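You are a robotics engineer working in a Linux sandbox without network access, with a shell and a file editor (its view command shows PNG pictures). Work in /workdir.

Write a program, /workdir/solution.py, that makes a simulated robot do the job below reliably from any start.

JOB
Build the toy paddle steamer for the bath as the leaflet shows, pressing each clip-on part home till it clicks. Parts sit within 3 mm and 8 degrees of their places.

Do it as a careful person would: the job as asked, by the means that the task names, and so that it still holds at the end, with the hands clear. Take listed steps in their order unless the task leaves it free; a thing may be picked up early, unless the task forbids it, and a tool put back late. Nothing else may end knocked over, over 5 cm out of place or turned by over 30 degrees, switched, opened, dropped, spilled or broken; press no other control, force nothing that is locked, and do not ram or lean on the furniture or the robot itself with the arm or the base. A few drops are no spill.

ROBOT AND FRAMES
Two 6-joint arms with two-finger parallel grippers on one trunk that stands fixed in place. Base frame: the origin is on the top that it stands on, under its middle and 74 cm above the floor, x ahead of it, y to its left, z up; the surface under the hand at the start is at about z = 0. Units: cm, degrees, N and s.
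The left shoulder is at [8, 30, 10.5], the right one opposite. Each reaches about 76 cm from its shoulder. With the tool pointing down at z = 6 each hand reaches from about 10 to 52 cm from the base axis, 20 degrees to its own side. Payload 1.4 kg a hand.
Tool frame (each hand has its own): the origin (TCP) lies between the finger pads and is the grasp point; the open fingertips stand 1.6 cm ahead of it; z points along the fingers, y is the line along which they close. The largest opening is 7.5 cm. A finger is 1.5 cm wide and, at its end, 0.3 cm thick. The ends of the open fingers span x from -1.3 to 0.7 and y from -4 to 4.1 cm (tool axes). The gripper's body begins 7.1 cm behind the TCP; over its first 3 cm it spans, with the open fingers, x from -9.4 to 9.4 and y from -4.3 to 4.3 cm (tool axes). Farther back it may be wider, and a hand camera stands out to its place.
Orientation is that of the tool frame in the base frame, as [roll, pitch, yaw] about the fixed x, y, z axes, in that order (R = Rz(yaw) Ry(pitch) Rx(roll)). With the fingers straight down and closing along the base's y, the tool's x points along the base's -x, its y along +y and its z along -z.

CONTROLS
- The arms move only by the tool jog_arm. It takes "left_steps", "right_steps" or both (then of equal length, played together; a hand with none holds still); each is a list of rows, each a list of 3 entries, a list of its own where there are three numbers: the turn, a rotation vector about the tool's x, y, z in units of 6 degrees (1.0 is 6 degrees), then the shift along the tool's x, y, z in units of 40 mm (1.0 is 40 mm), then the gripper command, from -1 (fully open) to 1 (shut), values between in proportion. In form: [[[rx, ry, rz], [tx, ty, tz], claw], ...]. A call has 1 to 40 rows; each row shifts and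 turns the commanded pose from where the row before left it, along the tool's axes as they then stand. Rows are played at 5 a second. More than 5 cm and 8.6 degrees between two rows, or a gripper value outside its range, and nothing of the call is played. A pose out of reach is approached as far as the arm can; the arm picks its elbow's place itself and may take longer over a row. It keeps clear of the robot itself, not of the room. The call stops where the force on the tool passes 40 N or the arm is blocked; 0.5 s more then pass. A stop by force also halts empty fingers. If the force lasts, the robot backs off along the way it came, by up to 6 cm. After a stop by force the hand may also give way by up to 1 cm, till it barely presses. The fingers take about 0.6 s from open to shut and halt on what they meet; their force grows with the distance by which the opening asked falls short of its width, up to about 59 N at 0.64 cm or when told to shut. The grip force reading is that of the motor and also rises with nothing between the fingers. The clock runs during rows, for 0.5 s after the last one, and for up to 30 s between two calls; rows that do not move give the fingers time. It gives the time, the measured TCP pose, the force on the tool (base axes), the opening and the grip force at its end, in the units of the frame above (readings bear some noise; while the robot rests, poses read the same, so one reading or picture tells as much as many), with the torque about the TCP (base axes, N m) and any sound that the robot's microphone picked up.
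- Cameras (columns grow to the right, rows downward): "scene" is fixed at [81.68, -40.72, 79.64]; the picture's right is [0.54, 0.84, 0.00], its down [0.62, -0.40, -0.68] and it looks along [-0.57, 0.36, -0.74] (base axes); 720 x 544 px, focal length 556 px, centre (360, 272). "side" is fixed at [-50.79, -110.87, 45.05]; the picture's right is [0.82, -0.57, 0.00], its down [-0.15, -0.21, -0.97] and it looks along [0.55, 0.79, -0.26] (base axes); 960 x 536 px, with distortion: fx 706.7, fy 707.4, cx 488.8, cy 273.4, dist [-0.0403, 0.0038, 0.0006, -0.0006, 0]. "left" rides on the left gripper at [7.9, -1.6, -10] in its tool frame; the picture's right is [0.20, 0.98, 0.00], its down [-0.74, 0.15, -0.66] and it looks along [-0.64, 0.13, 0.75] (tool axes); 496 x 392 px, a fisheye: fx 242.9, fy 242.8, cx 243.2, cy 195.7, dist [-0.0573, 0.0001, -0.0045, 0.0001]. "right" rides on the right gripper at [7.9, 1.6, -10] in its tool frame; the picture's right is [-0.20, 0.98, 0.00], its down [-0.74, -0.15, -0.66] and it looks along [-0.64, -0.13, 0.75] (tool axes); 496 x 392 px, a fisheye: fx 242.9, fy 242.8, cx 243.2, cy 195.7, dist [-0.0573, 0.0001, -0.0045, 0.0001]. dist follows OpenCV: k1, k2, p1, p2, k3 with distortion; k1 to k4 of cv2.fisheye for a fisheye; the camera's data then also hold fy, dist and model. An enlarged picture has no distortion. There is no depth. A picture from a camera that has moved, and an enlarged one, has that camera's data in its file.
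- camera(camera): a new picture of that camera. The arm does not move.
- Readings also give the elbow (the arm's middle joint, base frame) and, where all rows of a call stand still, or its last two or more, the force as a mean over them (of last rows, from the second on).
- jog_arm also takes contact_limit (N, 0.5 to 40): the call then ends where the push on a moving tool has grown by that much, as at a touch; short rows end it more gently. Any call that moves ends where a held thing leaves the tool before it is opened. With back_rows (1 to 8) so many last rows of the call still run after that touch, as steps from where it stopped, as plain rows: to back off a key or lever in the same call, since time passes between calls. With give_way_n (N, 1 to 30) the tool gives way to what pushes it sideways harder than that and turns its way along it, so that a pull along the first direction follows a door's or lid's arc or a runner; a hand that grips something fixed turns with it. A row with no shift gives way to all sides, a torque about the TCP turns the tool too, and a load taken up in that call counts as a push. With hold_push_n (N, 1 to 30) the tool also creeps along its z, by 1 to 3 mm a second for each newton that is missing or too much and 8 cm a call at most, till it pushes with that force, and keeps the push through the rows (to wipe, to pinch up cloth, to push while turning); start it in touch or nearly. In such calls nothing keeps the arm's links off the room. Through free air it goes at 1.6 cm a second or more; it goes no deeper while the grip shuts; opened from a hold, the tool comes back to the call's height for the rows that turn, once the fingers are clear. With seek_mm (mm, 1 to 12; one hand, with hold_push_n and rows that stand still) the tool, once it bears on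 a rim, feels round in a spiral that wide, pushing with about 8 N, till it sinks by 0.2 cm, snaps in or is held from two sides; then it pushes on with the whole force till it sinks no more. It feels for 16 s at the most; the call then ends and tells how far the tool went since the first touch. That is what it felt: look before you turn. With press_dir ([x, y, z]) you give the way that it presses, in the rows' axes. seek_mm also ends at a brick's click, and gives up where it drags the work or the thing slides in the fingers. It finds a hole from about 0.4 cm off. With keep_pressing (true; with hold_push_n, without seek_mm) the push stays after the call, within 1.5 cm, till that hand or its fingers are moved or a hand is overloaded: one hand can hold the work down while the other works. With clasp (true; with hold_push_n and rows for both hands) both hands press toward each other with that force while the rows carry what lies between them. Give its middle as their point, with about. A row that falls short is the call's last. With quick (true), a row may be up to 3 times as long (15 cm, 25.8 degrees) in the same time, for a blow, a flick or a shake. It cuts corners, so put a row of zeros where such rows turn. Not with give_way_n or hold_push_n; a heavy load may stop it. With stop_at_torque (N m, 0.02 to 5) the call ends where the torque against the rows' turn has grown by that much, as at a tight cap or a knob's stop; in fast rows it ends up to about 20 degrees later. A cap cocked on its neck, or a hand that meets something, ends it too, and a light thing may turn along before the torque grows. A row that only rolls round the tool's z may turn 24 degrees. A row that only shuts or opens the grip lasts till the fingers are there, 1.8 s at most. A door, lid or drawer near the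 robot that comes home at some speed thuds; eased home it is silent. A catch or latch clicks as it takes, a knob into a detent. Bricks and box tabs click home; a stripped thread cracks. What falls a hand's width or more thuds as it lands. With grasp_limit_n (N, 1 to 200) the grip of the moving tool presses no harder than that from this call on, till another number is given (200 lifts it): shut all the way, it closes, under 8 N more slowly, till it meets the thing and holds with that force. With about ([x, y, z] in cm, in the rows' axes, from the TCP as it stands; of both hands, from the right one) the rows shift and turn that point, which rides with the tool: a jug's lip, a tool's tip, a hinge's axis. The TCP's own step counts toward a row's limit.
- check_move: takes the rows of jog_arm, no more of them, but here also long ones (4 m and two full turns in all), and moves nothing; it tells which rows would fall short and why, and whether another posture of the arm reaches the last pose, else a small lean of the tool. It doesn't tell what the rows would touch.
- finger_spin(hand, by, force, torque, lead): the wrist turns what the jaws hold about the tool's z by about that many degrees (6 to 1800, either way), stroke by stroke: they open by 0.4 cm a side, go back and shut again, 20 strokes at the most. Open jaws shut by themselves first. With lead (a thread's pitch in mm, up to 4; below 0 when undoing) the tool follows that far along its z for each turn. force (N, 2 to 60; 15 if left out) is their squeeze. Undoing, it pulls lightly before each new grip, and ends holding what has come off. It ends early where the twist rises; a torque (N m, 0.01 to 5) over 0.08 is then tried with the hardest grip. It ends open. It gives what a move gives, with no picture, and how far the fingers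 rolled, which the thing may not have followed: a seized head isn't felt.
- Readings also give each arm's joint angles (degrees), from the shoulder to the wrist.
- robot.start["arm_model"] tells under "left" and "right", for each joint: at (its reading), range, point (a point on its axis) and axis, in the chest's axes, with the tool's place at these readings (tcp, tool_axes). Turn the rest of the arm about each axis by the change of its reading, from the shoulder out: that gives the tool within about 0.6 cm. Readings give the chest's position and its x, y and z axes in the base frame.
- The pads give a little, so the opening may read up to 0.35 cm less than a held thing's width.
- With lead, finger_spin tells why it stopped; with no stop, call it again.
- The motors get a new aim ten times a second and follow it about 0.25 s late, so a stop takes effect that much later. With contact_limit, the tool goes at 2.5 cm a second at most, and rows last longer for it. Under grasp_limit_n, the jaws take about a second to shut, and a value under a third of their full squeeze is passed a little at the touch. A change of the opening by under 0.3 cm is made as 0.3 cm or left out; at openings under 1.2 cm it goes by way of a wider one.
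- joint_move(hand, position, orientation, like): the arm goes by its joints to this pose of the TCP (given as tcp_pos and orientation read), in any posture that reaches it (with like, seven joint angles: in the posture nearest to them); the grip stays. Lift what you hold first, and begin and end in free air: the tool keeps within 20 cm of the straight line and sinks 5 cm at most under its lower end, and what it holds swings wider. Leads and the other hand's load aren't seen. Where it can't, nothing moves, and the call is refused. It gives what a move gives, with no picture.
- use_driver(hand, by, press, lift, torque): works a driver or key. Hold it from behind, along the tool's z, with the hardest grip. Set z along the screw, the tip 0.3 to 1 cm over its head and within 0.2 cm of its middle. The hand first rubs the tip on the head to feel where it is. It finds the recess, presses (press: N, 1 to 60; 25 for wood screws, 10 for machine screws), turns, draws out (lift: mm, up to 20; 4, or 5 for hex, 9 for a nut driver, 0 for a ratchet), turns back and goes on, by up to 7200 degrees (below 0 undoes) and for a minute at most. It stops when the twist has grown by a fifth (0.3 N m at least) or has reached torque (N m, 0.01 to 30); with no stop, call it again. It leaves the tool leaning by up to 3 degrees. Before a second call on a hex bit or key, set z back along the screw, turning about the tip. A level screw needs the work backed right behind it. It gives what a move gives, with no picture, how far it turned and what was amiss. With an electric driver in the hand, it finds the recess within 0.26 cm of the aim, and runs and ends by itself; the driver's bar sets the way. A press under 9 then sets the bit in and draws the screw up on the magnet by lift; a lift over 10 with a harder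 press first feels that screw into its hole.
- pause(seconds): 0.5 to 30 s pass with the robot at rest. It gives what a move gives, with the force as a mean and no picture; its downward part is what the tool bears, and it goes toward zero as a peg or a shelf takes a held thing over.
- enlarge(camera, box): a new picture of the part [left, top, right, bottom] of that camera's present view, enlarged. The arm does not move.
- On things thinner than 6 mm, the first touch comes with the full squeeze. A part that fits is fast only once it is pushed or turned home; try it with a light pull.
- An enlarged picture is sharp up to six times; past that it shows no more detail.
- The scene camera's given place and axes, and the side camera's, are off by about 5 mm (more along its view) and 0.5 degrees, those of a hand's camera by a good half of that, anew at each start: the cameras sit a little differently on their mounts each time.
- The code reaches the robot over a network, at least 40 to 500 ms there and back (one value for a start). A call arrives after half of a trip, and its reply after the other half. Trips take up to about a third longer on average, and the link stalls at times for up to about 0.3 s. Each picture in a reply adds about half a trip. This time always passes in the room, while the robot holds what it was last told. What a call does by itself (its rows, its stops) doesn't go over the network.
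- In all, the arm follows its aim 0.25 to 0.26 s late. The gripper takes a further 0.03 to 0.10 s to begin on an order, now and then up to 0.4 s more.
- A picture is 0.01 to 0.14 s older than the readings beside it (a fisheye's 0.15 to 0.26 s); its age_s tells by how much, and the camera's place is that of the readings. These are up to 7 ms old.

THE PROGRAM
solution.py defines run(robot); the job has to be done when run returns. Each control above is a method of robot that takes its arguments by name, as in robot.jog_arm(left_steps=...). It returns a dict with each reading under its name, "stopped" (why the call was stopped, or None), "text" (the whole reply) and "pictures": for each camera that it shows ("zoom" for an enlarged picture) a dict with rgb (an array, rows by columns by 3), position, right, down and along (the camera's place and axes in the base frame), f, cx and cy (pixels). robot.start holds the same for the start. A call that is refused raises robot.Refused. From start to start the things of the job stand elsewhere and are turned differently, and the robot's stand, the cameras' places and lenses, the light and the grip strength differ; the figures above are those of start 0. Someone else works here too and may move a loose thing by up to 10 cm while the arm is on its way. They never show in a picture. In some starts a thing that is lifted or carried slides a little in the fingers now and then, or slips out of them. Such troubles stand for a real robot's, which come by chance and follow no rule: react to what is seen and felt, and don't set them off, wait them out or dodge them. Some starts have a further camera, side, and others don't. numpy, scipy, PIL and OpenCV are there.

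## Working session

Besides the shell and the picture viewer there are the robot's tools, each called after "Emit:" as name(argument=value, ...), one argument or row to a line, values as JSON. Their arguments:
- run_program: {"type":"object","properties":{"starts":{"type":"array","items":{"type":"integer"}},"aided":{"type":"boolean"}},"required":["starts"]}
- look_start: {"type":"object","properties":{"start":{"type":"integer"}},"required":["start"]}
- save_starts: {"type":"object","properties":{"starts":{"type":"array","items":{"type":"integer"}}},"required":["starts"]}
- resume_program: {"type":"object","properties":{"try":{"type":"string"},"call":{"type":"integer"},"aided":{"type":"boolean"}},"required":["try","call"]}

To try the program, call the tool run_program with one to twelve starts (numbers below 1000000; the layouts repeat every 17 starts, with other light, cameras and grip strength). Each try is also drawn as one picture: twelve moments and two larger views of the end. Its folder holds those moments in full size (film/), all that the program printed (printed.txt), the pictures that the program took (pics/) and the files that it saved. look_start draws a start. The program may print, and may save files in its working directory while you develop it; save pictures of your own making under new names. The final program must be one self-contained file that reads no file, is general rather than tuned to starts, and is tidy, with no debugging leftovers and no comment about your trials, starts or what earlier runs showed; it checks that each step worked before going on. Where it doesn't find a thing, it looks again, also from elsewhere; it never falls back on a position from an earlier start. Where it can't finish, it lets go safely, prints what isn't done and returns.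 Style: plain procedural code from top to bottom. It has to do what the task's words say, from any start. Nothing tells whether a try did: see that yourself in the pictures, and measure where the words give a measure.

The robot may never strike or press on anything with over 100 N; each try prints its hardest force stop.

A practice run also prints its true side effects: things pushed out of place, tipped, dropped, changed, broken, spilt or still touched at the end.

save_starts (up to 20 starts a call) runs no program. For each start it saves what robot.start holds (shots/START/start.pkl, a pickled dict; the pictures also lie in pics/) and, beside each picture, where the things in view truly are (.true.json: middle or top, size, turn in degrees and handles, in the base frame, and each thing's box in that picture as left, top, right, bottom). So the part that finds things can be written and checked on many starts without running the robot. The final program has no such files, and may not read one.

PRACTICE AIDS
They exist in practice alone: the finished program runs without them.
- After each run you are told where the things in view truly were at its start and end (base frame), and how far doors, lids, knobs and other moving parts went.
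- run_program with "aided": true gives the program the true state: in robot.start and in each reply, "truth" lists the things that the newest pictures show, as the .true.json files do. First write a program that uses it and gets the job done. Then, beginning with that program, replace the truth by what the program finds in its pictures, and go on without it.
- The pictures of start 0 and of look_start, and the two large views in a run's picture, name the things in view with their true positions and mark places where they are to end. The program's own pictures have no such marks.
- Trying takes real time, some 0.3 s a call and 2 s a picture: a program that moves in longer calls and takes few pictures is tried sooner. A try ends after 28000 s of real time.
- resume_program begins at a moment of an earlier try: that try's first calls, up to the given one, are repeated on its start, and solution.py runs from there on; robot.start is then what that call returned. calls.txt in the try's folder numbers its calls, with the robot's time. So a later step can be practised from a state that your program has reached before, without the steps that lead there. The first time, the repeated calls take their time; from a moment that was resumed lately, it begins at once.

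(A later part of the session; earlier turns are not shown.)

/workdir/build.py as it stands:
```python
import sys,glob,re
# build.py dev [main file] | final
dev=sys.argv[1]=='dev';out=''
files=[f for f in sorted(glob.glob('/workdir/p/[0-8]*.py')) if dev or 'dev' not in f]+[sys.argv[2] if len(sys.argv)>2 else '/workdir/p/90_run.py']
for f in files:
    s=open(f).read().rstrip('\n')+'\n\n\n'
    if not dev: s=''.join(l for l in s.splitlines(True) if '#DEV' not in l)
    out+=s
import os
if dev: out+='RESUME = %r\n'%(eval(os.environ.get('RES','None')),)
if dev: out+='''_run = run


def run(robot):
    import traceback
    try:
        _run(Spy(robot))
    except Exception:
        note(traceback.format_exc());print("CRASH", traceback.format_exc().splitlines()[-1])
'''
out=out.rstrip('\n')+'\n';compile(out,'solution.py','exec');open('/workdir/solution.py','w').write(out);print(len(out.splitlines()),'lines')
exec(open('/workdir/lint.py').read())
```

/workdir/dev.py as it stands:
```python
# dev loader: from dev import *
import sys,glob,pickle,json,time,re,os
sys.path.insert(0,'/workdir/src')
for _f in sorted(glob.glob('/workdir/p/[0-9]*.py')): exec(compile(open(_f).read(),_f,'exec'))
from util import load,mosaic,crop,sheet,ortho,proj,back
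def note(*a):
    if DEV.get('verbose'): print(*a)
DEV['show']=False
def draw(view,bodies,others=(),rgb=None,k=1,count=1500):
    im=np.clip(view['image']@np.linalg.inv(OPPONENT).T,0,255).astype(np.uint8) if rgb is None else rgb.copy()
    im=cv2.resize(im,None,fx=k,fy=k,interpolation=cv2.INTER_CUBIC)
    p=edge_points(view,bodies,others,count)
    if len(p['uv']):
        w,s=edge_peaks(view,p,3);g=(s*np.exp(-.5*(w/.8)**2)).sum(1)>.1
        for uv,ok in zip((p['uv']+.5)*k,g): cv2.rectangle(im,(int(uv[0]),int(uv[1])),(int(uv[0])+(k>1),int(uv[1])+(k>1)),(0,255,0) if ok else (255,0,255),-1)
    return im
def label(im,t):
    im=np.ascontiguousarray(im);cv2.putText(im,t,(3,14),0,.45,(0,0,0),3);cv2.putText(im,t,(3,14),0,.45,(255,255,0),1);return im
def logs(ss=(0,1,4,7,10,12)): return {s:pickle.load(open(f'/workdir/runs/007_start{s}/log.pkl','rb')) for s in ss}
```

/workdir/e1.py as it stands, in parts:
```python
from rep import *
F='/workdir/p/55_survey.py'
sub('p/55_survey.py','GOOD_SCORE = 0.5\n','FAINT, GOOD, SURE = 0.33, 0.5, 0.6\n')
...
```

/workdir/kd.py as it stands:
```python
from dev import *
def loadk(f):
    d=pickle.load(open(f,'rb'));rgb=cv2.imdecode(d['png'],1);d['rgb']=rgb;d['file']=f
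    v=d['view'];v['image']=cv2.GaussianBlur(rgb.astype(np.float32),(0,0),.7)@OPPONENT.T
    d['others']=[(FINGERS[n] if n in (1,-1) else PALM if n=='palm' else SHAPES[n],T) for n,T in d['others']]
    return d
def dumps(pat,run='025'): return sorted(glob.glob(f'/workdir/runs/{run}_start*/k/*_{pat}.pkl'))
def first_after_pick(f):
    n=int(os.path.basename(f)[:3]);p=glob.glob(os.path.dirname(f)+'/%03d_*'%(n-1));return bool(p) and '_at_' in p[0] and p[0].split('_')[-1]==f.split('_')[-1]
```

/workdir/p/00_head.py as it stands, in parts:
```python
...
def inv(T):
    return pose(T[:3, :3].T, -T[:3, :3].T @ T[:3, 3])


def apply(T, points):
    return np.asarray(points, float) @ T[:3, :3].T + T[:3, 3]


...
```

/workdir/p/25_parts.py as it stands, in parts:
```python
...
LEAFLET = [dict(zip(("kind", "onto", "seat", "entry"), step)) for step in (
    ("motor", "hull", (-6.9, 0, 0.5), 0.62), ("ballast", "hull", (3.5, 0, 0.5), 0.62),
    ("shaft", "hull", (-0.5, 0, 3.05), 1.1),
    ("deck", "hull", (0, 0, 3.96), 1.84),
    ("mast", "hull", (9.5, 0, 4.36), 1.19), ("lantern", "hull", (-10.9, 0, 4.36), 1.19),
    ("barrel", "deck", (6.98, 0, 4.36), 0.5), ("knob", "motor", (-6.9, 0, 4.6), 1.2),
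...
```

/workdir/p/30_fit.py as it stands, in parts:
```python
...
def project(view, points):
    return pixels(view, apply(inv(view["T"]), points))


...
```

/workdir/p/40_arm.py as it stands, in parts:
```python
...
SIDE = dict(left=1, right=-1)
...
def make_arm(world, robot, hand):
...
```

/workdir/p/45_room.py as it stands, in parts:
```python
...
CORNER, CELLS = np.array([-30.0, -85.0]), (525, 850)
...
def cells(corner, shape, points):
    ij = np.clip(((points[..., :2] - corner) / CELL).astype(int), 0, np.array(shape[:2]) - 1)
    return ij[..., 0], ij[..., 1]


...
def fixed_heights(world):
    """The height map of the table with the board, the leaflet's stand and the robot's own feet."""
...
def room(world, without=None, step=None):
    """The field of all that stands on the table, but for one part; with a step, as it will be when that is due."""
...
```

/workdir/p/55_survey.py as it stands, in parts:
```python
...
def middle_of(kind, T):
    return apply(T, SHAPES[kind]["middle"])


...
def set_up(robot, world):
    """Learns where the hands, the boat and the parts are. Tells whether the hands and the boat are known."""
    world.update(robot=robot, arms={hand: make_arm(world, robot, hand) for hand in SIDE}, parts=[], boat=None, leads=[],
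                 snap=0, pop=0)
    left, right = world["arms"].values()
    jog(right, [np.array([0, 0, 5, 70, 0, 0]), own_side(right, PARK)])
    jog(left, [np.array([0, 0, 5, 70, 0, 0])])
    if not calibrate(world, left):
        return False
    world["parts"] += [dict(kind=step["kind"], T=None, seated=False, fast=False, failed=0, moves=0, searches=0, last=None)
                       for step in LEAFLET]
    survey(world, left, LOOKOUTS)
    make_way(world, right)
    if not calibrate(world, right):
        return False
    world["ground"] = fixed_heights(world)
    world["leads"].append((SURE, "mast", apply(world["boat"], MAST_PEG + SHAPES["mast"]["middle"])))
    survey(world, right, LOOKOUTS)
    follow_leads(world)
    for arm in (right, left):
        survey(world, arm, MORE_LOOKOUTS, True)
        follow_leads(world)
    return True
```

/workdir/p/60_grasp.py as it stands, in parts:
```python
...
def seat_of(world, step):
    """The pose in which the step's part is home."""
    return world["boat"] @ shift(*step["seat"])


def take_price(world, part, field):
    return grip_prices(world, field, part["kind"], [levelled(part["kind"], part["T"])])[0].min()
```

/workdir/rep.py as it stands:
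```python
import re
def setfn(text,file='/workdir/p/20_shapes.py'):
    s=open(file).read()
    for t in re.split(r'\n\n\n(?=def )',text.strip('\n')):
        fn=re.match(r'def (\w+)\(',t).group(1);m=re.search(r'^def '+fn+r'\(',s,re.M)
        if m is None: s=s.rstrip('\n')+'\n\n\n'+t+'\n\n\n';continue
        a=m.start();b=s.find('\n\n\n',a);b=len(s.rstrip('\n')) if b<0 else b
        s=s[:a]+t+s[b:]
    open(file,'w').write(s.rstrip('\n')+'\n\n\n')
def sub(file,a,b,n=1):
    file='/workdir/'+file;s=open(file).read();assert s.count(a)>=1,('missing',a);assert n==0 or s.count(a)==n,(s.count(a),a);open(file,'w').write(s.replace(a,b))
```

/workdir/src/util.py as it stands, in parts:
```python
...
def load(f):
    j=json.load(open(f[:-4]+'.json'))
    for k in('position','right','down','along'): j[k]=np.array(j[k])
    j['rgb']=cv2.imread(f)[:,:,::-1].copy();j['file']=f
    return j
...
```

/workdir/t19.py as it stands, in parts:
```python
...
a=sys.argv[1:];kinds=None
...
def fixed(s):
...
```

Emit:
run_program(
  starts=[1,4,6,7,9,10,13,0],
)

```text
start 1: the program ran to its end; ended at 0 s after 0 calls; force stops 0; side effects: none; picture: runs/027_start1/film.png
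truly, at the start (base frame, cm): ballast weight middle [53.1, 30.9, 1.6], turned 6.0 degrees; clockwork motor middle [45.8, 34.0, 3.2], turned -34.0 degrees; paddle shaft middle [36.5, 11.6, 3.5], turned 64.0 degrees; boat deck middle [28.6, -7.5, 2.5], turned -90.0 degrees; life ring middle [24.3, 10.4, 1.3], turned 78.0 degrees; life ring middle [23.7, 34.9, 0.4], turned 81.0 degrees; cargo barrel middle [45.7, 24.6, 2.2], turned -96.0 degrees; lookout basket middle [29.3, 26.6, 1.7], turned 14.0 degrees; winding knob middle [38.7, 25.1, 1.5], turned -37.0 degrees; boat cabin middle [47.4, -30.0, 2.9], turned -90.0 degrees; paddle guard middle [32.1, -31.6, 2.1], turned -136.0 degrees; boat funnel middle [40.8, -23.1, 1.9], turned 90.0 degrees; paddle guard middle [16.1, -12.7, 1.2], turned -92.0 degrees; boat funnel middle [48.3, -50.5, 1.0], turned 79.0 degrees; wheelhouse middle [42.3, -47.0, 2.1], turned 29.0 degrees; wheelhouse roof middle [31.2, -24.0, 1.7], turned 91.0 degrees
truly, at the end (base frame, cm): ballast weight middle [53.1, 30.9, 1.6], turned 6.0 degrees; clockwork motor middle [45.8, 34.0, 3.2], turned -34.0 degrees; paddle shaft middle [36.5, 11.6, 3.5], turned 64.0 degrees; boat deck middle [28.6, -7.5, 2.5], turned -90.0 degrees; life ring middle [24.3, 10.4, 1.3], turned 78.0 degrees; life ring middle [23.7, 34.9, 0.4], turned 81.0 degrees; cargo barrel middle [45.7, 24.6, 2.2], turned -96.0 degrees; lookout basket middle [29.3, 26.6, 1.7], turned 14.0 degrees; winding knob middle [38.7, 25.1, 1.5], turned -37.0 degrees; boat cabin middle [47.4, -30.0, 2.9], turned -90.0 degrees; paddle guard middle [32.1, -31.6, 2.1], turned -136.0 degrees; boat funnel middle [40.8, -23.1, 1.9], turned 90.0 degrees; paddle guard middle [16.1, -12.7, 1.2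], turned -92.0 degrees; boat funnel middle [48.3, -50.5, 1.0], turned 79.0 degrees; wheelhouse middle [42.3, -47.0, 2.1], turned 29.0 degrees; wheelhouse roof middle [31.2, -24.0, 1.7], turned 91.0 degrees
CRASH KeyError: 'snap'

start 4: the program ran to its end; ended at 0 s after 0 calls; force stops 0; side effects: none; picture: runs/027_start4/film.png
truly, at the start (base frame, cm): ballast weight middle [32.5, 15.8, 2.1], turned 106.0 degrees; clockwork motor middle [47.3, 28.6, 3.6], turned 102.0 degrees; paddle shaft middle [43.4, 13.4, 3.5], turned -90.0 degrees; boat deck middle [28.6, -7.5, 2.5], turned -90.0 degrees; life ring middle [16.5, 7.7, 0.4], turned 96.0 degrees; life ring middle [10.0, 16.0, 0.4], turned 135.0 degrees; cargo barrel middle [52.5, 17.4, 1.3], turned -107.0 degrees; lookout basket middle [27.3, 31.3, 1.7], turned 3.0 degrees; winding knob middle [38.3, 26.5, 1.5], turned -157.0 degrees; boat cabin middle [47.6, -33.1, 2.9], turned 79.0 degrees; paddle guard middle [36.3, -36.2, 2.1], turned 179.0 degrees; boat funnel middle [50.0, -18.0, 1.9], turned 164.0 degrees; paddle guard middle [17.1, -19.4, 1.2], turned 140.0 degrees; boat funnel middle [45.2, -43.7, 1.9], turned -33.0 degrees; wheelhouse middle [50.6, -42.6, 2.4], turned 161.0 degrees; wheelhouse roof middle [31.9, -24.6, 1.7], turned 23.0 degrees
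truly, at the end (base frame, cm): ballast weight middle [32.5, 15.8, 2.1], turned 106.0 degrees; clockwork motor middle [47.3, 28.6, 3.6], turned 102.0 degrees; paddle shaft middle [43.4, 13.4, 3.5], turned -90.0 degrees; boat deck middle [28.6, -7.5, 2.5], turned -90.0 degrees; life ring middle [16.5, 7.7, 0.4], turned 96.0 degrees; life ring middle [10.0, 16.0, 0.4], turned 135.0 degrees; cargo barrel middle [52.5, 17.4, 1.3], turned -107.0 degrees; lookout basket middle [27.3, 31.3, 1.7], turned 3.0 degrees; winding knob middle [38.3, 26.5, 1.5], turned -157.0 degrees; boat cabin middle [47.6, -33.1, 2.9], turned 79.0 degrees; paddle guard middle [36.3, -36.2, 2.1], turned 179.0 degrees; boat funnel middle [50.0, -18.0, 1.9], turned 164.0 degrees; paddle guard middle [17.1, -19.4, 1.2], turned 140.0 degrees; boat funnel middle [45.2, -43.7, 1.9], turned -33.0 degrees; wheelhouse middle [50.6, -42.6, 2.4], turned 161.0 degrees; wheelhouse roof middle [31.9, -24.6, 1.7], turned 23.0 degrees
CRASH KeyError: 'snap'

start 6: the program ran to its end; ended at 0 s after 0 calls; force stops 0; side effects: none; picture: runs/027_start6/film.png
truly, at the start (base frame, cm): ballast weight middle [52.9, 28.9, 1.6], turned 93.0 degrees; clockwork motor middle [34.8, 33.9, 3.2], turned -136.0 degrees; paddle shaft middle [43.4, 13.4, 3.5], turned -90.0 degrees; boat deck middle [22.0, -8.7, 1.9], turned 53.0 degrees; life ring middle [4.5, 10.0, 0.4], turned -27.0 degrees; life ring middle [20.9, 35.2, 0.4], turned -154.0 degrees; cargo barrel middle [47.0, 26.8, 2.2], turned 165.0 degrees; lookout basket middle [31.3, 12.4, 1.7], turned 66.0 degrees; winding knob middle [40.6, 30.5, 1.5], turned -33.0 degrees; boat cabin middle [47.4, -30.0, 2.9], turned -90.0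 degrees; paddle guard middle [37.2, -29.0, 2.1], turned -165.0 degrees; boat funnel middle [39.9, -23.8, 1.9], turned -28.0 degrees; paddle guard middle [25.9, -39.5, 2.1], turned 97.0 degrees; boat funnel middle [42.5, -50.2, 1.0], turned 131.0 degrees; wheelhouse middle [49.6, -45.6, 2.4], turned 134.0 degrees; wheelhouse roof middle [37.7, -36.3, 1.7], turned 157.0 degrees
truly, at the end (base frame, cm): ballast weight middle [52.9, 28.9, 1.6], turned 93.0 degrees; clockwork motor middle [34.8, 33.9, 3.2], turned -136.0 degrees; paddle shaft middle [43.4, 13.4, 3.5], turned -90.0 degrees; boat deck middle [22.0, -8.7, 1.9], turned 53.0 degrees; life ring middle [4.5, 10.0, 0.4], turned -27.0 degrees; life ring middle [20.9, 35.2, 0.4], turned -154.0 degrees; cargo barrel middle [47.0, 26.8, 2.2], turned 165.0 degrees; lookout basket middle [31.3, 12.4, 1.7], turned 66.0 degrees; winding knob middle [40.6, 30.5, 1.5], turned -33.0 degrees; boat cabin middle [47.4, -30.0, 2.9], turned -90.0 degrees; paddle guard middle [37.2, -29.0, 2.1], turned -165.0 degrees; boat funnel middle [39.9, -23.8, 1.9], turned -28.0 degrees; paddle guard middle [25.9, -39.5, 2.1], turned 97.0 degrees; boat funnel middle [42.5, -50.2, 1.0], turned 131.0 degrees; wheelhouse middle [49.6, -45.6, 2.4], turned 134.0 degrees; wheelhouse roof middle [37.7, -36.3, 1.7], turned 157.0 degrees
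CRASH KeyError: 'snap'

start 7: the program ran to its end; ended at 0 s after 0 calls; force stops 0; side effects: none; picture: runs/027_start7/film.png
truly, at the start (base frame, cm): ballast weight middle [53.9, 38.0, 1.3], turned -56.0 degrees; clockwork motor middle [47.4, 26.0, 3.6], turned -90.0 degrees; paddle shaft middle [43.4, 18.4, 3.5], turned -90.0 degrees; boat deck middle [28.6, -2.5, 2.5], turned -90.0 degrees; life ring middle [28.8, 26.9, 1.3], turned -35.0 degrees; life ring middle [29.2, 41.8, 0.4], turned -105.0 degrees; cargo barrel middle [36.8, 29.6, 2.2], turned 142.0 degrees; lookout basket middle [14.4, 16.1, 0.8], turned -161.0 degrees; winding knob middle [38.2, 34.9, 1.5], turned -87.0 degrees; boat cabin middle [47.4, -25.0, 2.9], turned -90.0 degrees; paddle guard middle [31.4, -24.5, 2.4], turned -90.0 degrees; boat funnel middle [42.0, -24.9, 1.9], turned -80.0 degrees; paddle guard middle [16.2, -4.9, 1.2], turned 85.0 degrees; boat funnel middle [40.6, -34.5, 1.9], turned 22.0 degrees; wheelhouse middle [36.7, -40.4, 2.4], turned 48.0 degrees; wheelhouse roof middle [49.8, -42.3, 1.3], turned 49.0 degrees
truly, at the end (base frame, cm): ballast weight middle [53.9, 38.0, 1.3], turned -56.0 degrees; clockwork motor middle [47.4, 26.0, 3.6], turned -90.0 degrees; paddle shaft middle [43.4, 18.4, 3.5], turned -90.0 degrees; boat deck middle [28.6, -2.5, 2.5], turned -90.0 degrees; life ring middle [28.8, 26.9, 1.3], turned -35.0 degrees; life ring middle [29.2, 41.8, 0.4], turned -105.0 degrees; cargo barrel middle [36.8, 29.6, 2.2], turned 142.0 degrees; lookout basket middle [14.4, 16.1, 0.8], turned -161.0 degrees; winding knob middle [38.2, 34.9, 1.5], turned -87.0 degrees; boat cabin middle [47.4, -25.0, 2.9], turned -90.0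 degrees; paddle guard middle [31.4, -24.5, 2.4], turned -90.0 degrees; boat funnel middle [42.0, -24.9, 1.9], turned -80.0 degrees; paddle guard middle [16.2, -4.9, 1.2], turned 85.0 degrees; boat funnel middle [40.6, -34.5, 1.9], turned 22.0 degrees; wheelhouse middle [36.7, -40.4, 2.4], turned 48.0 degrees; wheelhouse roof middle [49.8, -42.3, 1.3], turned 49.0 degrees
CRASH KeyError: 'snap'

start 9: the program ran to its end; ended at 0 s after 0 calls; force stops 0; side effects: none; picture: runs/027_start9/film.png
truly, at the start (base frame, cm): ballast weight middle [44.2, 25.6, 2.1], turned -36.0 degrees; clockwork motor middle [47.3, 19.3, 3.6], turned 0.0 degrees; paddle shaft middle [43.4, 13.4, 3.5], turned -90.0 degrees; boat deck middle [25.9, -1.9, 2.5], turned 104.0 degrees; life ring middle [22.0, 19.4, 1.3], turned -152.0 degrees; life ring middle [12.5, 15.4, 0.4], turned 138.0 degrees; cargo barrel middle [36.6, 27.4, 2.2], turned -66.0 degrees; lookout basket middle [27.9, 23.8, 1.7], turned -173.0 degrees; winding knob middle [35.5, 31.7, 1.5], turned 74.0 degrees; boat cabin middle [47.4, -30.0, 2.9], turned -90.0 degrees; paddle guard middle [32.6, -33.4, 2.1], turned 66.0 degrees; boat funnel middle [42.7, -25.5, 1.9], turned -5.0 degrees; paddle guard middle [20.6, -34.6, 1.9], turned 67.0 degrees; boat funnel middle [31.7, -21.7, 1.9], turned -72.0 degrees; wheelhouse middle [49.9, -43.7, 2.4], turned 64.0 degrees; wheelhouse roof middle [42.0, -43.0, 1.7], turned -116.0 degrees
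truly, at the end (base frame, cm): ballast weight middle [44.2, 25.6, 2.1], turned -36.0 degrees; clockwork motor middle [47.3, 19.3, 3.6], turned 0.0 degrees; paddle shaft middle [43.4, 13.4, 3.5], turned -90.0 degrees; boat deck middle [25.9, -1.9, 2.5], turned 104.0 degrees; life ring middle [22.0, 19.4, 1.3], turned -152.0 degrees; life ring middle [12.5, 15.4, 0.4], turned 138.0 degrees; cargo barrel middle [36.6, 27.4, 2.2], turned -66.0 degrees; lookout basket middle [27.9, 23.8, 1.7], turned -173.0 degrees; winding knob middle [35.5, 31.7, 1.5], turned 74.0 degrees; boat cabin middle [47.4, -30.0, 2.9], turned -90.0 degrees; paddle guard middle [32.6, -33.4, 2.1], turned 66.0 degrees; boat funnel middle [42.7, -25.5, 1.9], turned -5.0 degrees; paddle guard middle [20.6, -34.6, 1.9], turned 67.0 degrees; boat funnel middle [31.7, -21.7, 1.9], turned -72.0 degrees; wheelhouse middle [49.9, -43.7, 2.4], turned 64.0 degrees; wheelhouse roof middle [42.0, -43.0, 1.7], turned -116.0 degrees
CRASH KeyError: 'snap'

start 10: the program ran to its end; ended at 0 s after 0 calls; force stops 0; side effects: none; picture: runs/027_start10/film.png
truly, at the start (base frame, cm): ballast weight middle [44.2, 15.1, 2.1], turned -4.0 degrees; clockwork motor middle [50.1, 11.6, 3.6], turned 95.0 degrees; paddle shaft middle [43.4, 3.4, 3.5], turned -90.0 degrees; boat deck middle [27.3, -11.9, 2.5], turned 83.0 degrees; life ring middle [20.0, 4.0, 0.4], turned 92.0 degrees; life ring middle [13.0, 6.2, 0.4], turned 142.0 degrees; cargo barrel middle [43.1, 19.2, 2.2], turned 82.0 degrees; lookout basket middle [19.9, 10.4, 1.1], turned 89.0 degrees; winding knob middle [37.5, 20.6, 1.5], turned 176.0 degrees; boat cabin middle [46.7, -41.1, 2.9], turned -121.0 degrees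; paddle guard middle [34.0, -40.9, 2.1], turned 124.0 degrees; boat funnel middle [50.0, -27.2, 1.9], turned 166.0 degrees; paddle guard middle [17.1, -40.3, 1.2], turned 109.0 degrees; boat funnel middle [34.1, -57.7, 1.0], turned -84.0 degrees; wheelhouse middle [45.2, -57.3, 2.1], turned -138.0 degrees; wheelhouse roof middle [49.5, -50.5, 1.7], turned -92.0 degrees
truly, at the end (base frame, cm): ballast weight middle [44.2, 15.1, 2.1], turned -4.0 degrees; clockwork motor middle [50.1, 11.6, 3.6], turned 95.0 degrees; paddle shaft middle [43.4, 3.4, 3.5], turned -90.0 degrees; boat deck middle [27.3, -11.9, 2.5], turned 83.0 degrees; life ring middle [20.0, 4.0, 0.4], turned 92.0 degrees; life ring middle [13.0, 6.2, 0.4], turned 142.0 degrees; cargo barrel middle [43.1, 19.2, 2.2], turned 82.0 degrees; lookout basket middle [19.9, 10.4, 1.1], turned 89.0 degrees; winding knob middle [37.5, 20.6, 1.5], turned 176.0 degrees; boat cabin middle [46.7, -41.1, 2.9], turned -121.0 degrees; paddle guard middle [34.0, -40.9, 2.1], turned 124.0 degrees; boat funnel middle [50.0, -27.2, 1.9], turned 166.0 degrees; paddle guard middle [17.1, -40.3, 1.2], turned 109.0 degrees; boat funnel middle [34.1, -57.7, 1.0], turned -84.0 degrees; wheelhouse middle [45.2, -57.3, 2.1], turned -138.0 degrees; wheelhouse roof middle [49.5, -50.5, 1.7], turned -92.0 degrees
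CRASH KeyError: 'snap'

start 13: the program ran to its end; ended at 0 s after 0 calls; force stops 0; side effects: none; picture: runs/027_start13/film.png
truly, at the start (base frame, cm): ballast weight middle [47.7, 10.2, 2.1], turned -95.0 degrees; clockwork motor middle [41.4, 21.3, 3.6], turned 84.0 degrees; paddle shaft middle [38.6, 5.4, 3.5], turned -12.0 degrees; boat deck middle [21.9, -17.0, 1.7], turned 179.0 degrees; life ring middle [14.1, 12.4, 0.4], turned -175.0 degrees; life ring middle [26.0, 15.5, 1.3], turned -178.0 degrees; cargo barrel middle [36.5, 19.7, 2.2], turned 179.0 degrees; lookout basket middle [25.5, 25.8, 0.8], turned -100.0 degrees; winding knob middle [45.5, 22.7, 0.9], turned 97.0 degrees; boat cabin middle [47.4, -40.0, 2.9], turned -90.0 degrees; paddle guard middle [31.4, -39.5, 2.4], turned -90.0 degrees; boat funnel middle [42.3, -36.9, 1.9], turned 26.0 degrees; paddle guard middle [29.7, -55.5, 2.1], turned 11.0 degrees; boat funnel middle [36.2, -45.6, 1.9], turned -45.0 degrees; wheelhouse middle [36.5, -36.7, 2.4], turned 40.0 degrees; wheelhouse roof middle [38.2, -55.7, 1.7], turned -112.0 degrees
truly, at the end (base frame, cm): ballast weight middle [47.7, 10.2, 2.1], turned -95.0 degrees; clockwork motor middle [41.4, 21.3, 3.6], turned 84.0 degrees; paddle shaft middle [38.6, 5.4, 3.5], turned -12.0 degrees; boat deck middle [21.9, -17.0, 1.7], turned 179.0 degrees; life ring middle [14.1, 12.4, 0.4], turned -175.0 degrees; life ring middle [26.0, 15.5, 1.3], turned -178.0 degrees; cargo barrel middle [36.5, 19.7, 2.2], turned 179.0 degrees; lookout basket middle [25.5, 25.8, 0.8], turned -100.0 degrees; winding knob middle [45.5, 22.7, 0.9], turned 97.0 degrees; boat cabin middle [47.4, -40.0, 2.9], turned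 -90.0 degrees; paddle guard middle [31.4, -39.5, 2.4], turned -90.0 degrees; boat funnel middle [42.3, -36.9, 1.9], turned 26.0 degrees; paddle guard middle [29.7, -55.5, 2.1], turned 11.0 degrees; boat funnel middle [36.2, -45.6, 1.9], turned -45.0 degrees; wheelhouse middle [36.5, -36.7, 2.4], turned 40.0 degrees; wheelhouse roof middle [38.2, -55.7, 1.7], turned -112.0 degrees
CRASH KeyError: 'snap'

start 0: the program ran to its end; ended at 0 s after 0 calls; force stops 0; side effects: none; picture: runs/027_start0/film.png
truly, at the start (base frame, cm): ballast weight middle [45.0, 27.9, 2.1], turned 72.0 degrees; clockwork motor middle [39.2, 23.4, 3.6], turned 88.0 degrees; paddle shaft middle [38.4, 13.4, 3.5], turned -90.0 degrees; boat deck middle [16.9, -7.8, 1.9], turned -97.0 degrees; life ring middle [15.2, 23.1, 0.4], turned 155.0 degrees; life ring middle [19.9, 8.4, 1.3], turned 30.0 degrees; cargo barrel middle [38.0, 33.7, 0.8], turned 1.0 degrees; lookout basket middle [10.6, 14.1, 0.8], turned -42.0 degrees; winding knob middle [34.3, 22.8, 1.5], turned 138.0 degrees; boat cabin middle [40.0, -31.1, 2.9], turned -90.0 degrees; paddle guard middle [26.4, -29.5, 2.4], turned -90.0 degrees; boat funnel middle [43.5, -23.3, 1.9], turned 44.0 degrees; paddle guard middle [20.5, -36.0, 2.1], turned 71.0 degrees; boat funnel middle [45.8, -36.0, 1.8], turned -117.0 degrees; wheelhouse middle [24.9, -49.4, 1.3], turned 92.0 degrees; wheelhouse roof middle [31.4, -46.8, 1.4], turned -131.0 degrees
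truly, at the end (base frame, cm): ballast weight middle [45.0, 27.9, 2.1], turned 72.0 degrees; clockwork motor middle [39.2, 23.4, 3.6], turned 88.0 degrees; paddle shaft middle [38.4, 13.4, 3.5], turned -90.0 degrees; boat deck middle [16.9, -7.8, 1.9], turned -97.0 degrees; life ring middle [15.2, 23.1, 0.4], turned 155.0 degrees; life ring middle [19.9, 8.4, 1.3], turned 30.0 degrees; cargo barrel middle [38.0, 33.7, 0.8], turned 1.0 degrees; lookout basket middle [10.6, 14.1, 0.8], turned -42.0 degrees; winding knob middle [34.3, 22.8, 1.5], turned 138.0 degrees; boat cabin middle [40.0, -31.1, 2.9], turned -90.0 degrees; paddle guard middle [26.4, -29.5, 2.4], turned -90.0 degrees; boat funnel middle [43.5, -23.3, 1.9], turned 44.0 degrees; paddle guard middle [20.5, -36.0, 2.1], turned 71.0 degrees; boat funnel middle [45.8, -36.0, 1.8], turned -117.0 degrees; wheelhouse middle [24.9, -49.4, 1.3], turned 92.0 degrees; wheelhouse roof middle [31.4, -46.8, 1.4], turned -131.0 degrees
CRASH KeyError: 'snap'
```

```bash
cd /workdir && python - <<'EOF'
from rep import *
sub('p/55_survey.py','''    world.update(robot=robot, arms={hand: make_arm(world, robot, hand) for hand in SIDE}, parts=[], boat=None, leads=[],
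                 snap=0, pop=0)
''','''    world.update(robot=robot, parts=[], boat=None, leads=[], snap=0, pop=0)
    world["arms"] = {hand: make_arm(world, robot, hand) for hand in SIDE}
''')
EOF
python build.py dev; rm -rf runs/027_start*; cat > t30.py <<'EOF'
# picture of the NONE cases: height map round the part
from t19 import *
cases=[(0,14),(2,7),(3,11),(5,12),(5,13),(11,17),(12,14),(12,17),(14,5),(15,13),(16,10),(16,18)]
def state(s,k):
    w=fixed(s);w['ground']=fixed_heights(w)
    for p in w['parts']: p.update(fast=True,searches=0,last=None)
    for step in LEAFLET[:k]:
        ps=[p for p in w['parts'] if p['kind']==step['kind'] and not p['seated']]
        p=min(ps,key=lambda p:take_price(w,p,room(w,p))) if len(ps)>1 else ps[0]
        p['T'],p['seated']=seat_of(w,step),True
    ps=[p for p in w['parts'] if p['kind']==LEAFLET[k]['kind'] and not p['seated']]
    return w,max(ps,key=lambda p:take_price(w,p,room(w,p)))
if __name__=='__main__':
  ims=[]
  for s,k in cases:
    w,p=state(s,k);c=middle_of(p['kind'],p['T']);h=room(w)['layers'][...,0];i,j=cells(CORNER,CELLS,c);R=60
    im=cv2.applyColorMap(np.clip(np.sqrt(h[i-R:i+R,j-R:j+R][::-1,::-1]/12)*255,0,255).astype(np.uint8),cv2.COLORMAP_TURBO)
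    im=cv2.resize(im,(360,360),interpolation=0);cv2.circle(im,(180,180),2,(255,255,255),-1)
    ims.append(label(im,'%d %s up%s'%(s,p['kind'],np.round(p['T'][2,:3],1))))
    print(s,p['kind'],c,'take %.1f'%take_price(w,p,room(w,p)),'boat',apply(inv(w['boat']),c),[a['shoulder'][:2,3]+a['errors'][9:11] for a in w['arms'].values()])
  cv2.imwrite('v/s.jpg',np.vstack([np.hstack(ims[i:i+4]) for i in range(0,12,4)]))
EOF
python t30.py
```

```text
2591 lines
0 ring [16.34 23.45  0.4 ] take inf boat [-30.63 -22.25  -0.5 ] [array([ 7.72, 30.75]), array([  7.31, -29.24])]
2 knob [52.38  8.48  0.8 ] take inf boat [-26.33   9.95  -0.1 ] [array([ 5.91, 29.58]), array([  5.98, -30.62])]
3 wheelhouse [ 51.61 -26.68   1.5 ] take inf boat [24.07 10.55  0.6 ] [array([ 5.  , 30.92]), array([  4.65, -28.87])]
5 funnel [ 41.46 -12.77   1.9 ] take inf boat [12.27 -1.25  1.  ] [array([ 8.8 , 27.37]), array([  7.59, -32.55])]
5 funnel [ 34.18 -36.86   1.  ] take inf boat [36.47 -8.15  0.1 ] [array([ 8.8 , 27.37]), array([  7.59, -32.55])]
11 basket [10.35  5.34  0.8 ] take inf boat [-11.83 -33.35  -0.1 ] [array([ 9.96, 31.43]), array([  7.31, -28.32])]
12 ring [22.58 32.89  0.4 ] take inf boat [-31.53 -22.45  -0.5 ] [array([ 9.82, 30.13]), array([  2.08, -29.91])]
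12 basket [16.17 24.21  0.8 ] take inf boat [-22.43 -28.25  -0.1 ] [array([ 9.82, 30.13]), array([  2.08, -29.91])]
14 lantern [53.84 17.48  0.92] take inf boat [-25.91  10.11   0.02] [array([ 7.8 , 30.73]), array([  6.36, -29.47])]
15 funnel [ 54.25 -15.37   1.  ] take inf boat [11.97 10.05  0.1 ] [array([ 7.13, 27.34]), array([  6.99, -32.27])]
16 guard [ 13.81 -19.46   1.2 ] take inf boat [ 12.47 -27.55   0.3 ] [array([ 4.44, 30.45]), array([  5.4 , -29.56])]
16 flag [33.82 13.13  1.35] take inf boat [-20.24  -7.74   0.45] [array([ 4.44, 30.45]), array([  5.4 , -29.56])]
```

View /workdir/v/s.jpg

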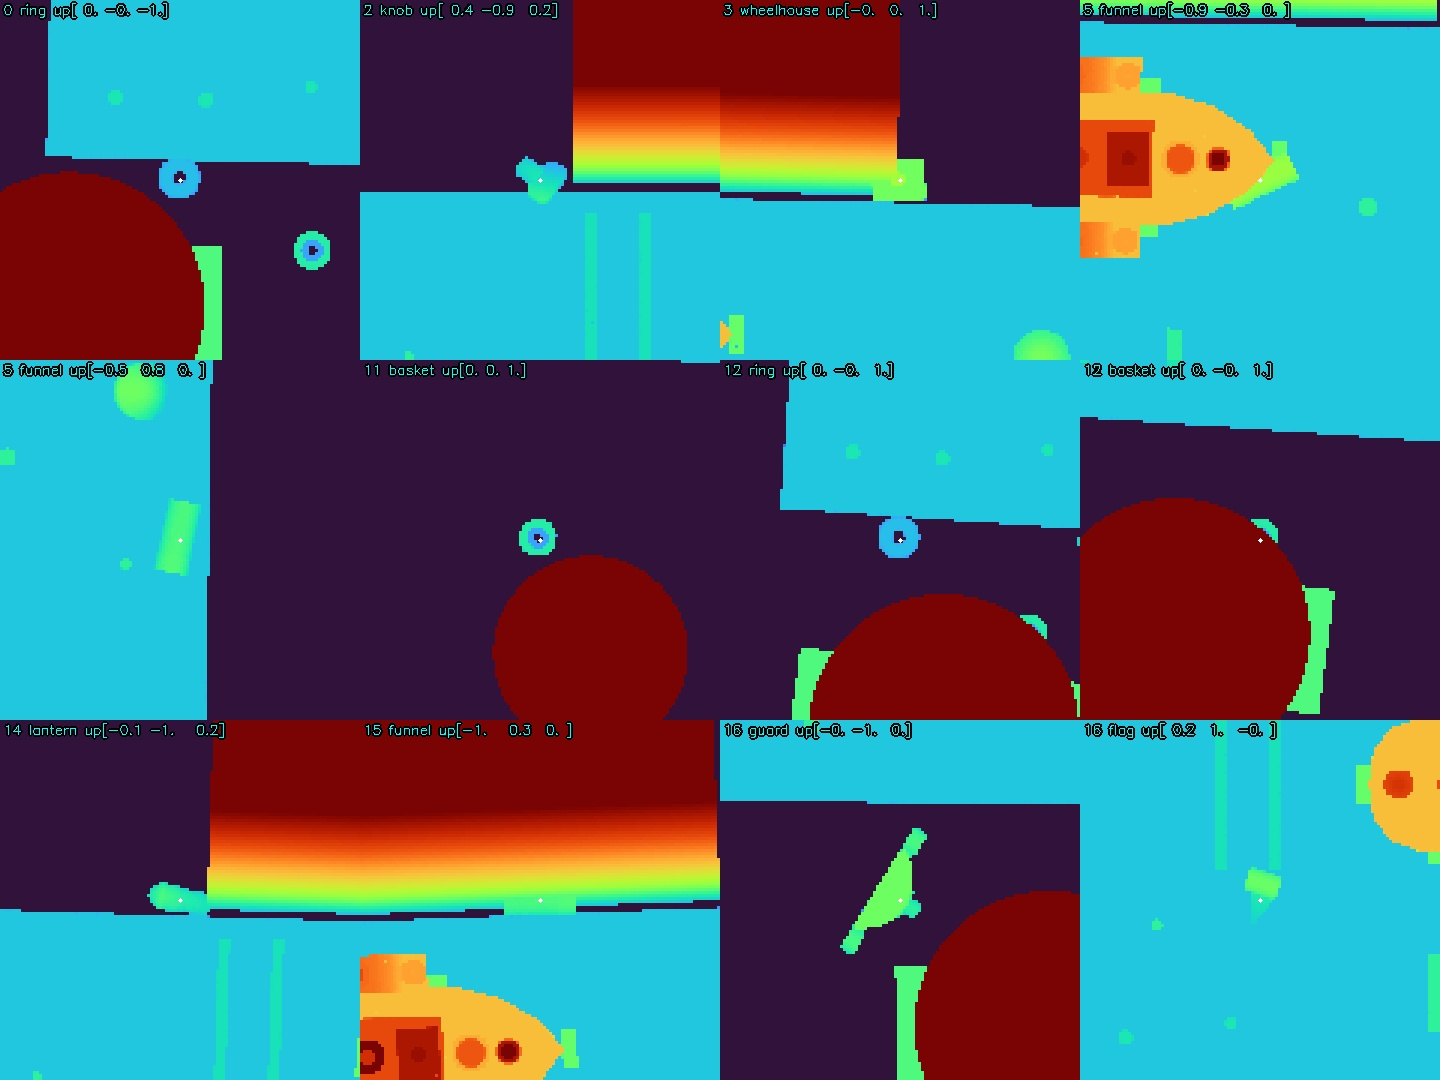

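```bash
cd /workdir && cat > t31.py <<'EOF'
from dev import *
import json
ims=[]
for s in (3,15,14,12,11,5):
    im=cv2.imread(glob.glob(f'shots/{s}/pics/*scene.png')[0]);ims.append(label(cv2.resize(im[40:500,40:700],(533,372),interpolation=cv2.INTER_AREA),str(s)))
sd=[s for s in range(17) if glob.glob(f'shots/{s}/pics/*side.png')];print(sd)
for s in sd[:3]:
    im=cv2.imread(glob.glob(f'shots/{s}/pics/*side.png')[0]);ims.append(label(cv2.resize(im[60:432,250:783],(533,372)),str(s)))
cv2.imwrite('v/s.jpg',np.vstack([np.hstack(ims[i:i+3]) for i in range(0,9,3)]))
EOF
python t31.py; grep -h "would meet" runs/025_start*/log.txt runs/026*/log.txt | grep -o "the arm would meet [a-z' ]*" | sort | uniq -c
```

```text
[0, 1, 2, 3, 4, 5, 6, 7, 8, 9, 10, 11, 12, 13, 14, 15, 16]
     18 the arm would meet the other arm
     73 the arm would meet the robot's body
```

View /workdir/v/s.jpg

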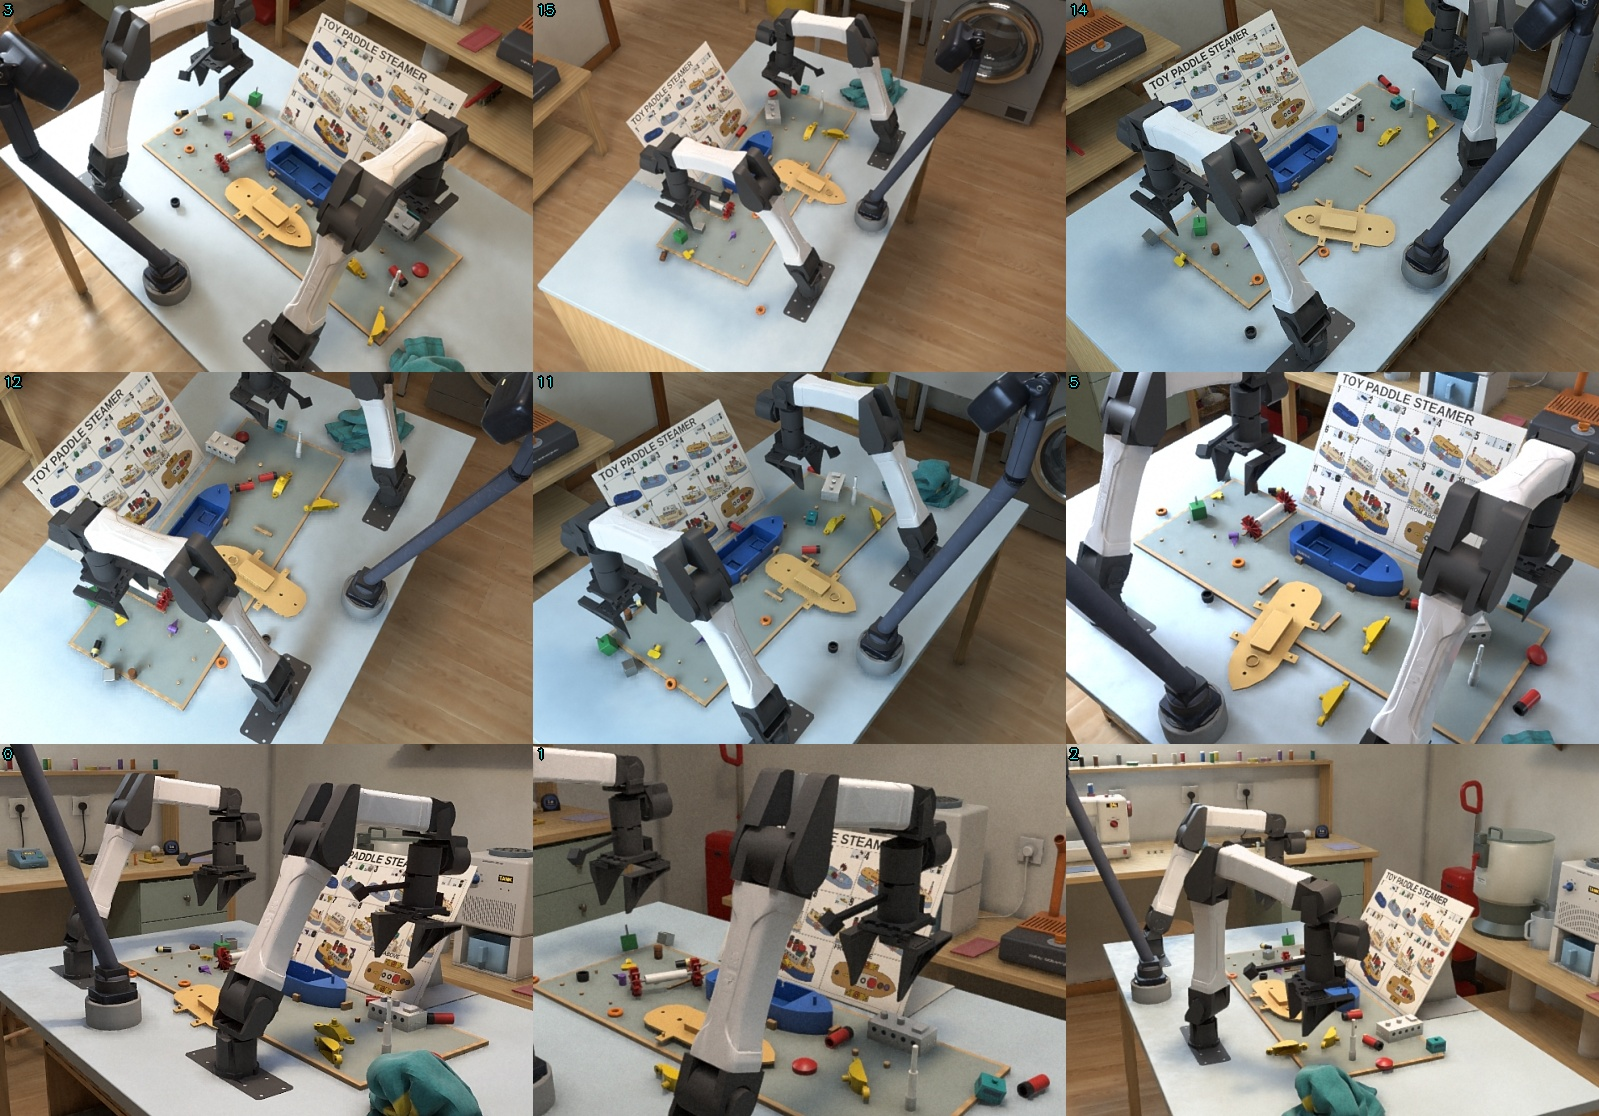

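```bash
cd /workdir && cat > t32.py <<'EOF'
from kd import *
from cmp import W
ims=[]
def lines(im,v,B,L,col):
    for a,b in L:
        X=apply(B,np.linspace(a,b,30));ok=apply(inv(v['T']),X)[:,2]>3
        uv=project(v,X[ok]);cv2.polylines(im,[np.int32(np.clip(uv*1.6,-5000,5000)*16)],False,col,1,cv2.LINE_AA,4)
fs=[dumps('on_deck')[i] for i in (0,5)]+[dumps('on_shaft')[i] for i in (1,4)]
for f in fs:
    d=loadk(f);w=pickle.load(open(os.path.dirname(f)+'/../w01.pkl','rb'));B=w['boat'];im=cv2.resize(d['rgb'],None,fx=1.6,fy=1.6,interpolation=cv2.INTER_CUBIC)
    lines(im,d['view'],B,[((x,y,-.9),(x+2,y,-.9)) for y in (10,11,12,13,14) for x in range(-28,28,5)],(255,0,0))
    ims.append(label(im,f[-30:]))
cv2.imwrite('v/s.jpg',np.vstack([np.hstack(ims[i:i+2]) for i in (0,2)])[:,:,::-1])
EOF
python t32.py
```

```text
(no output)
```

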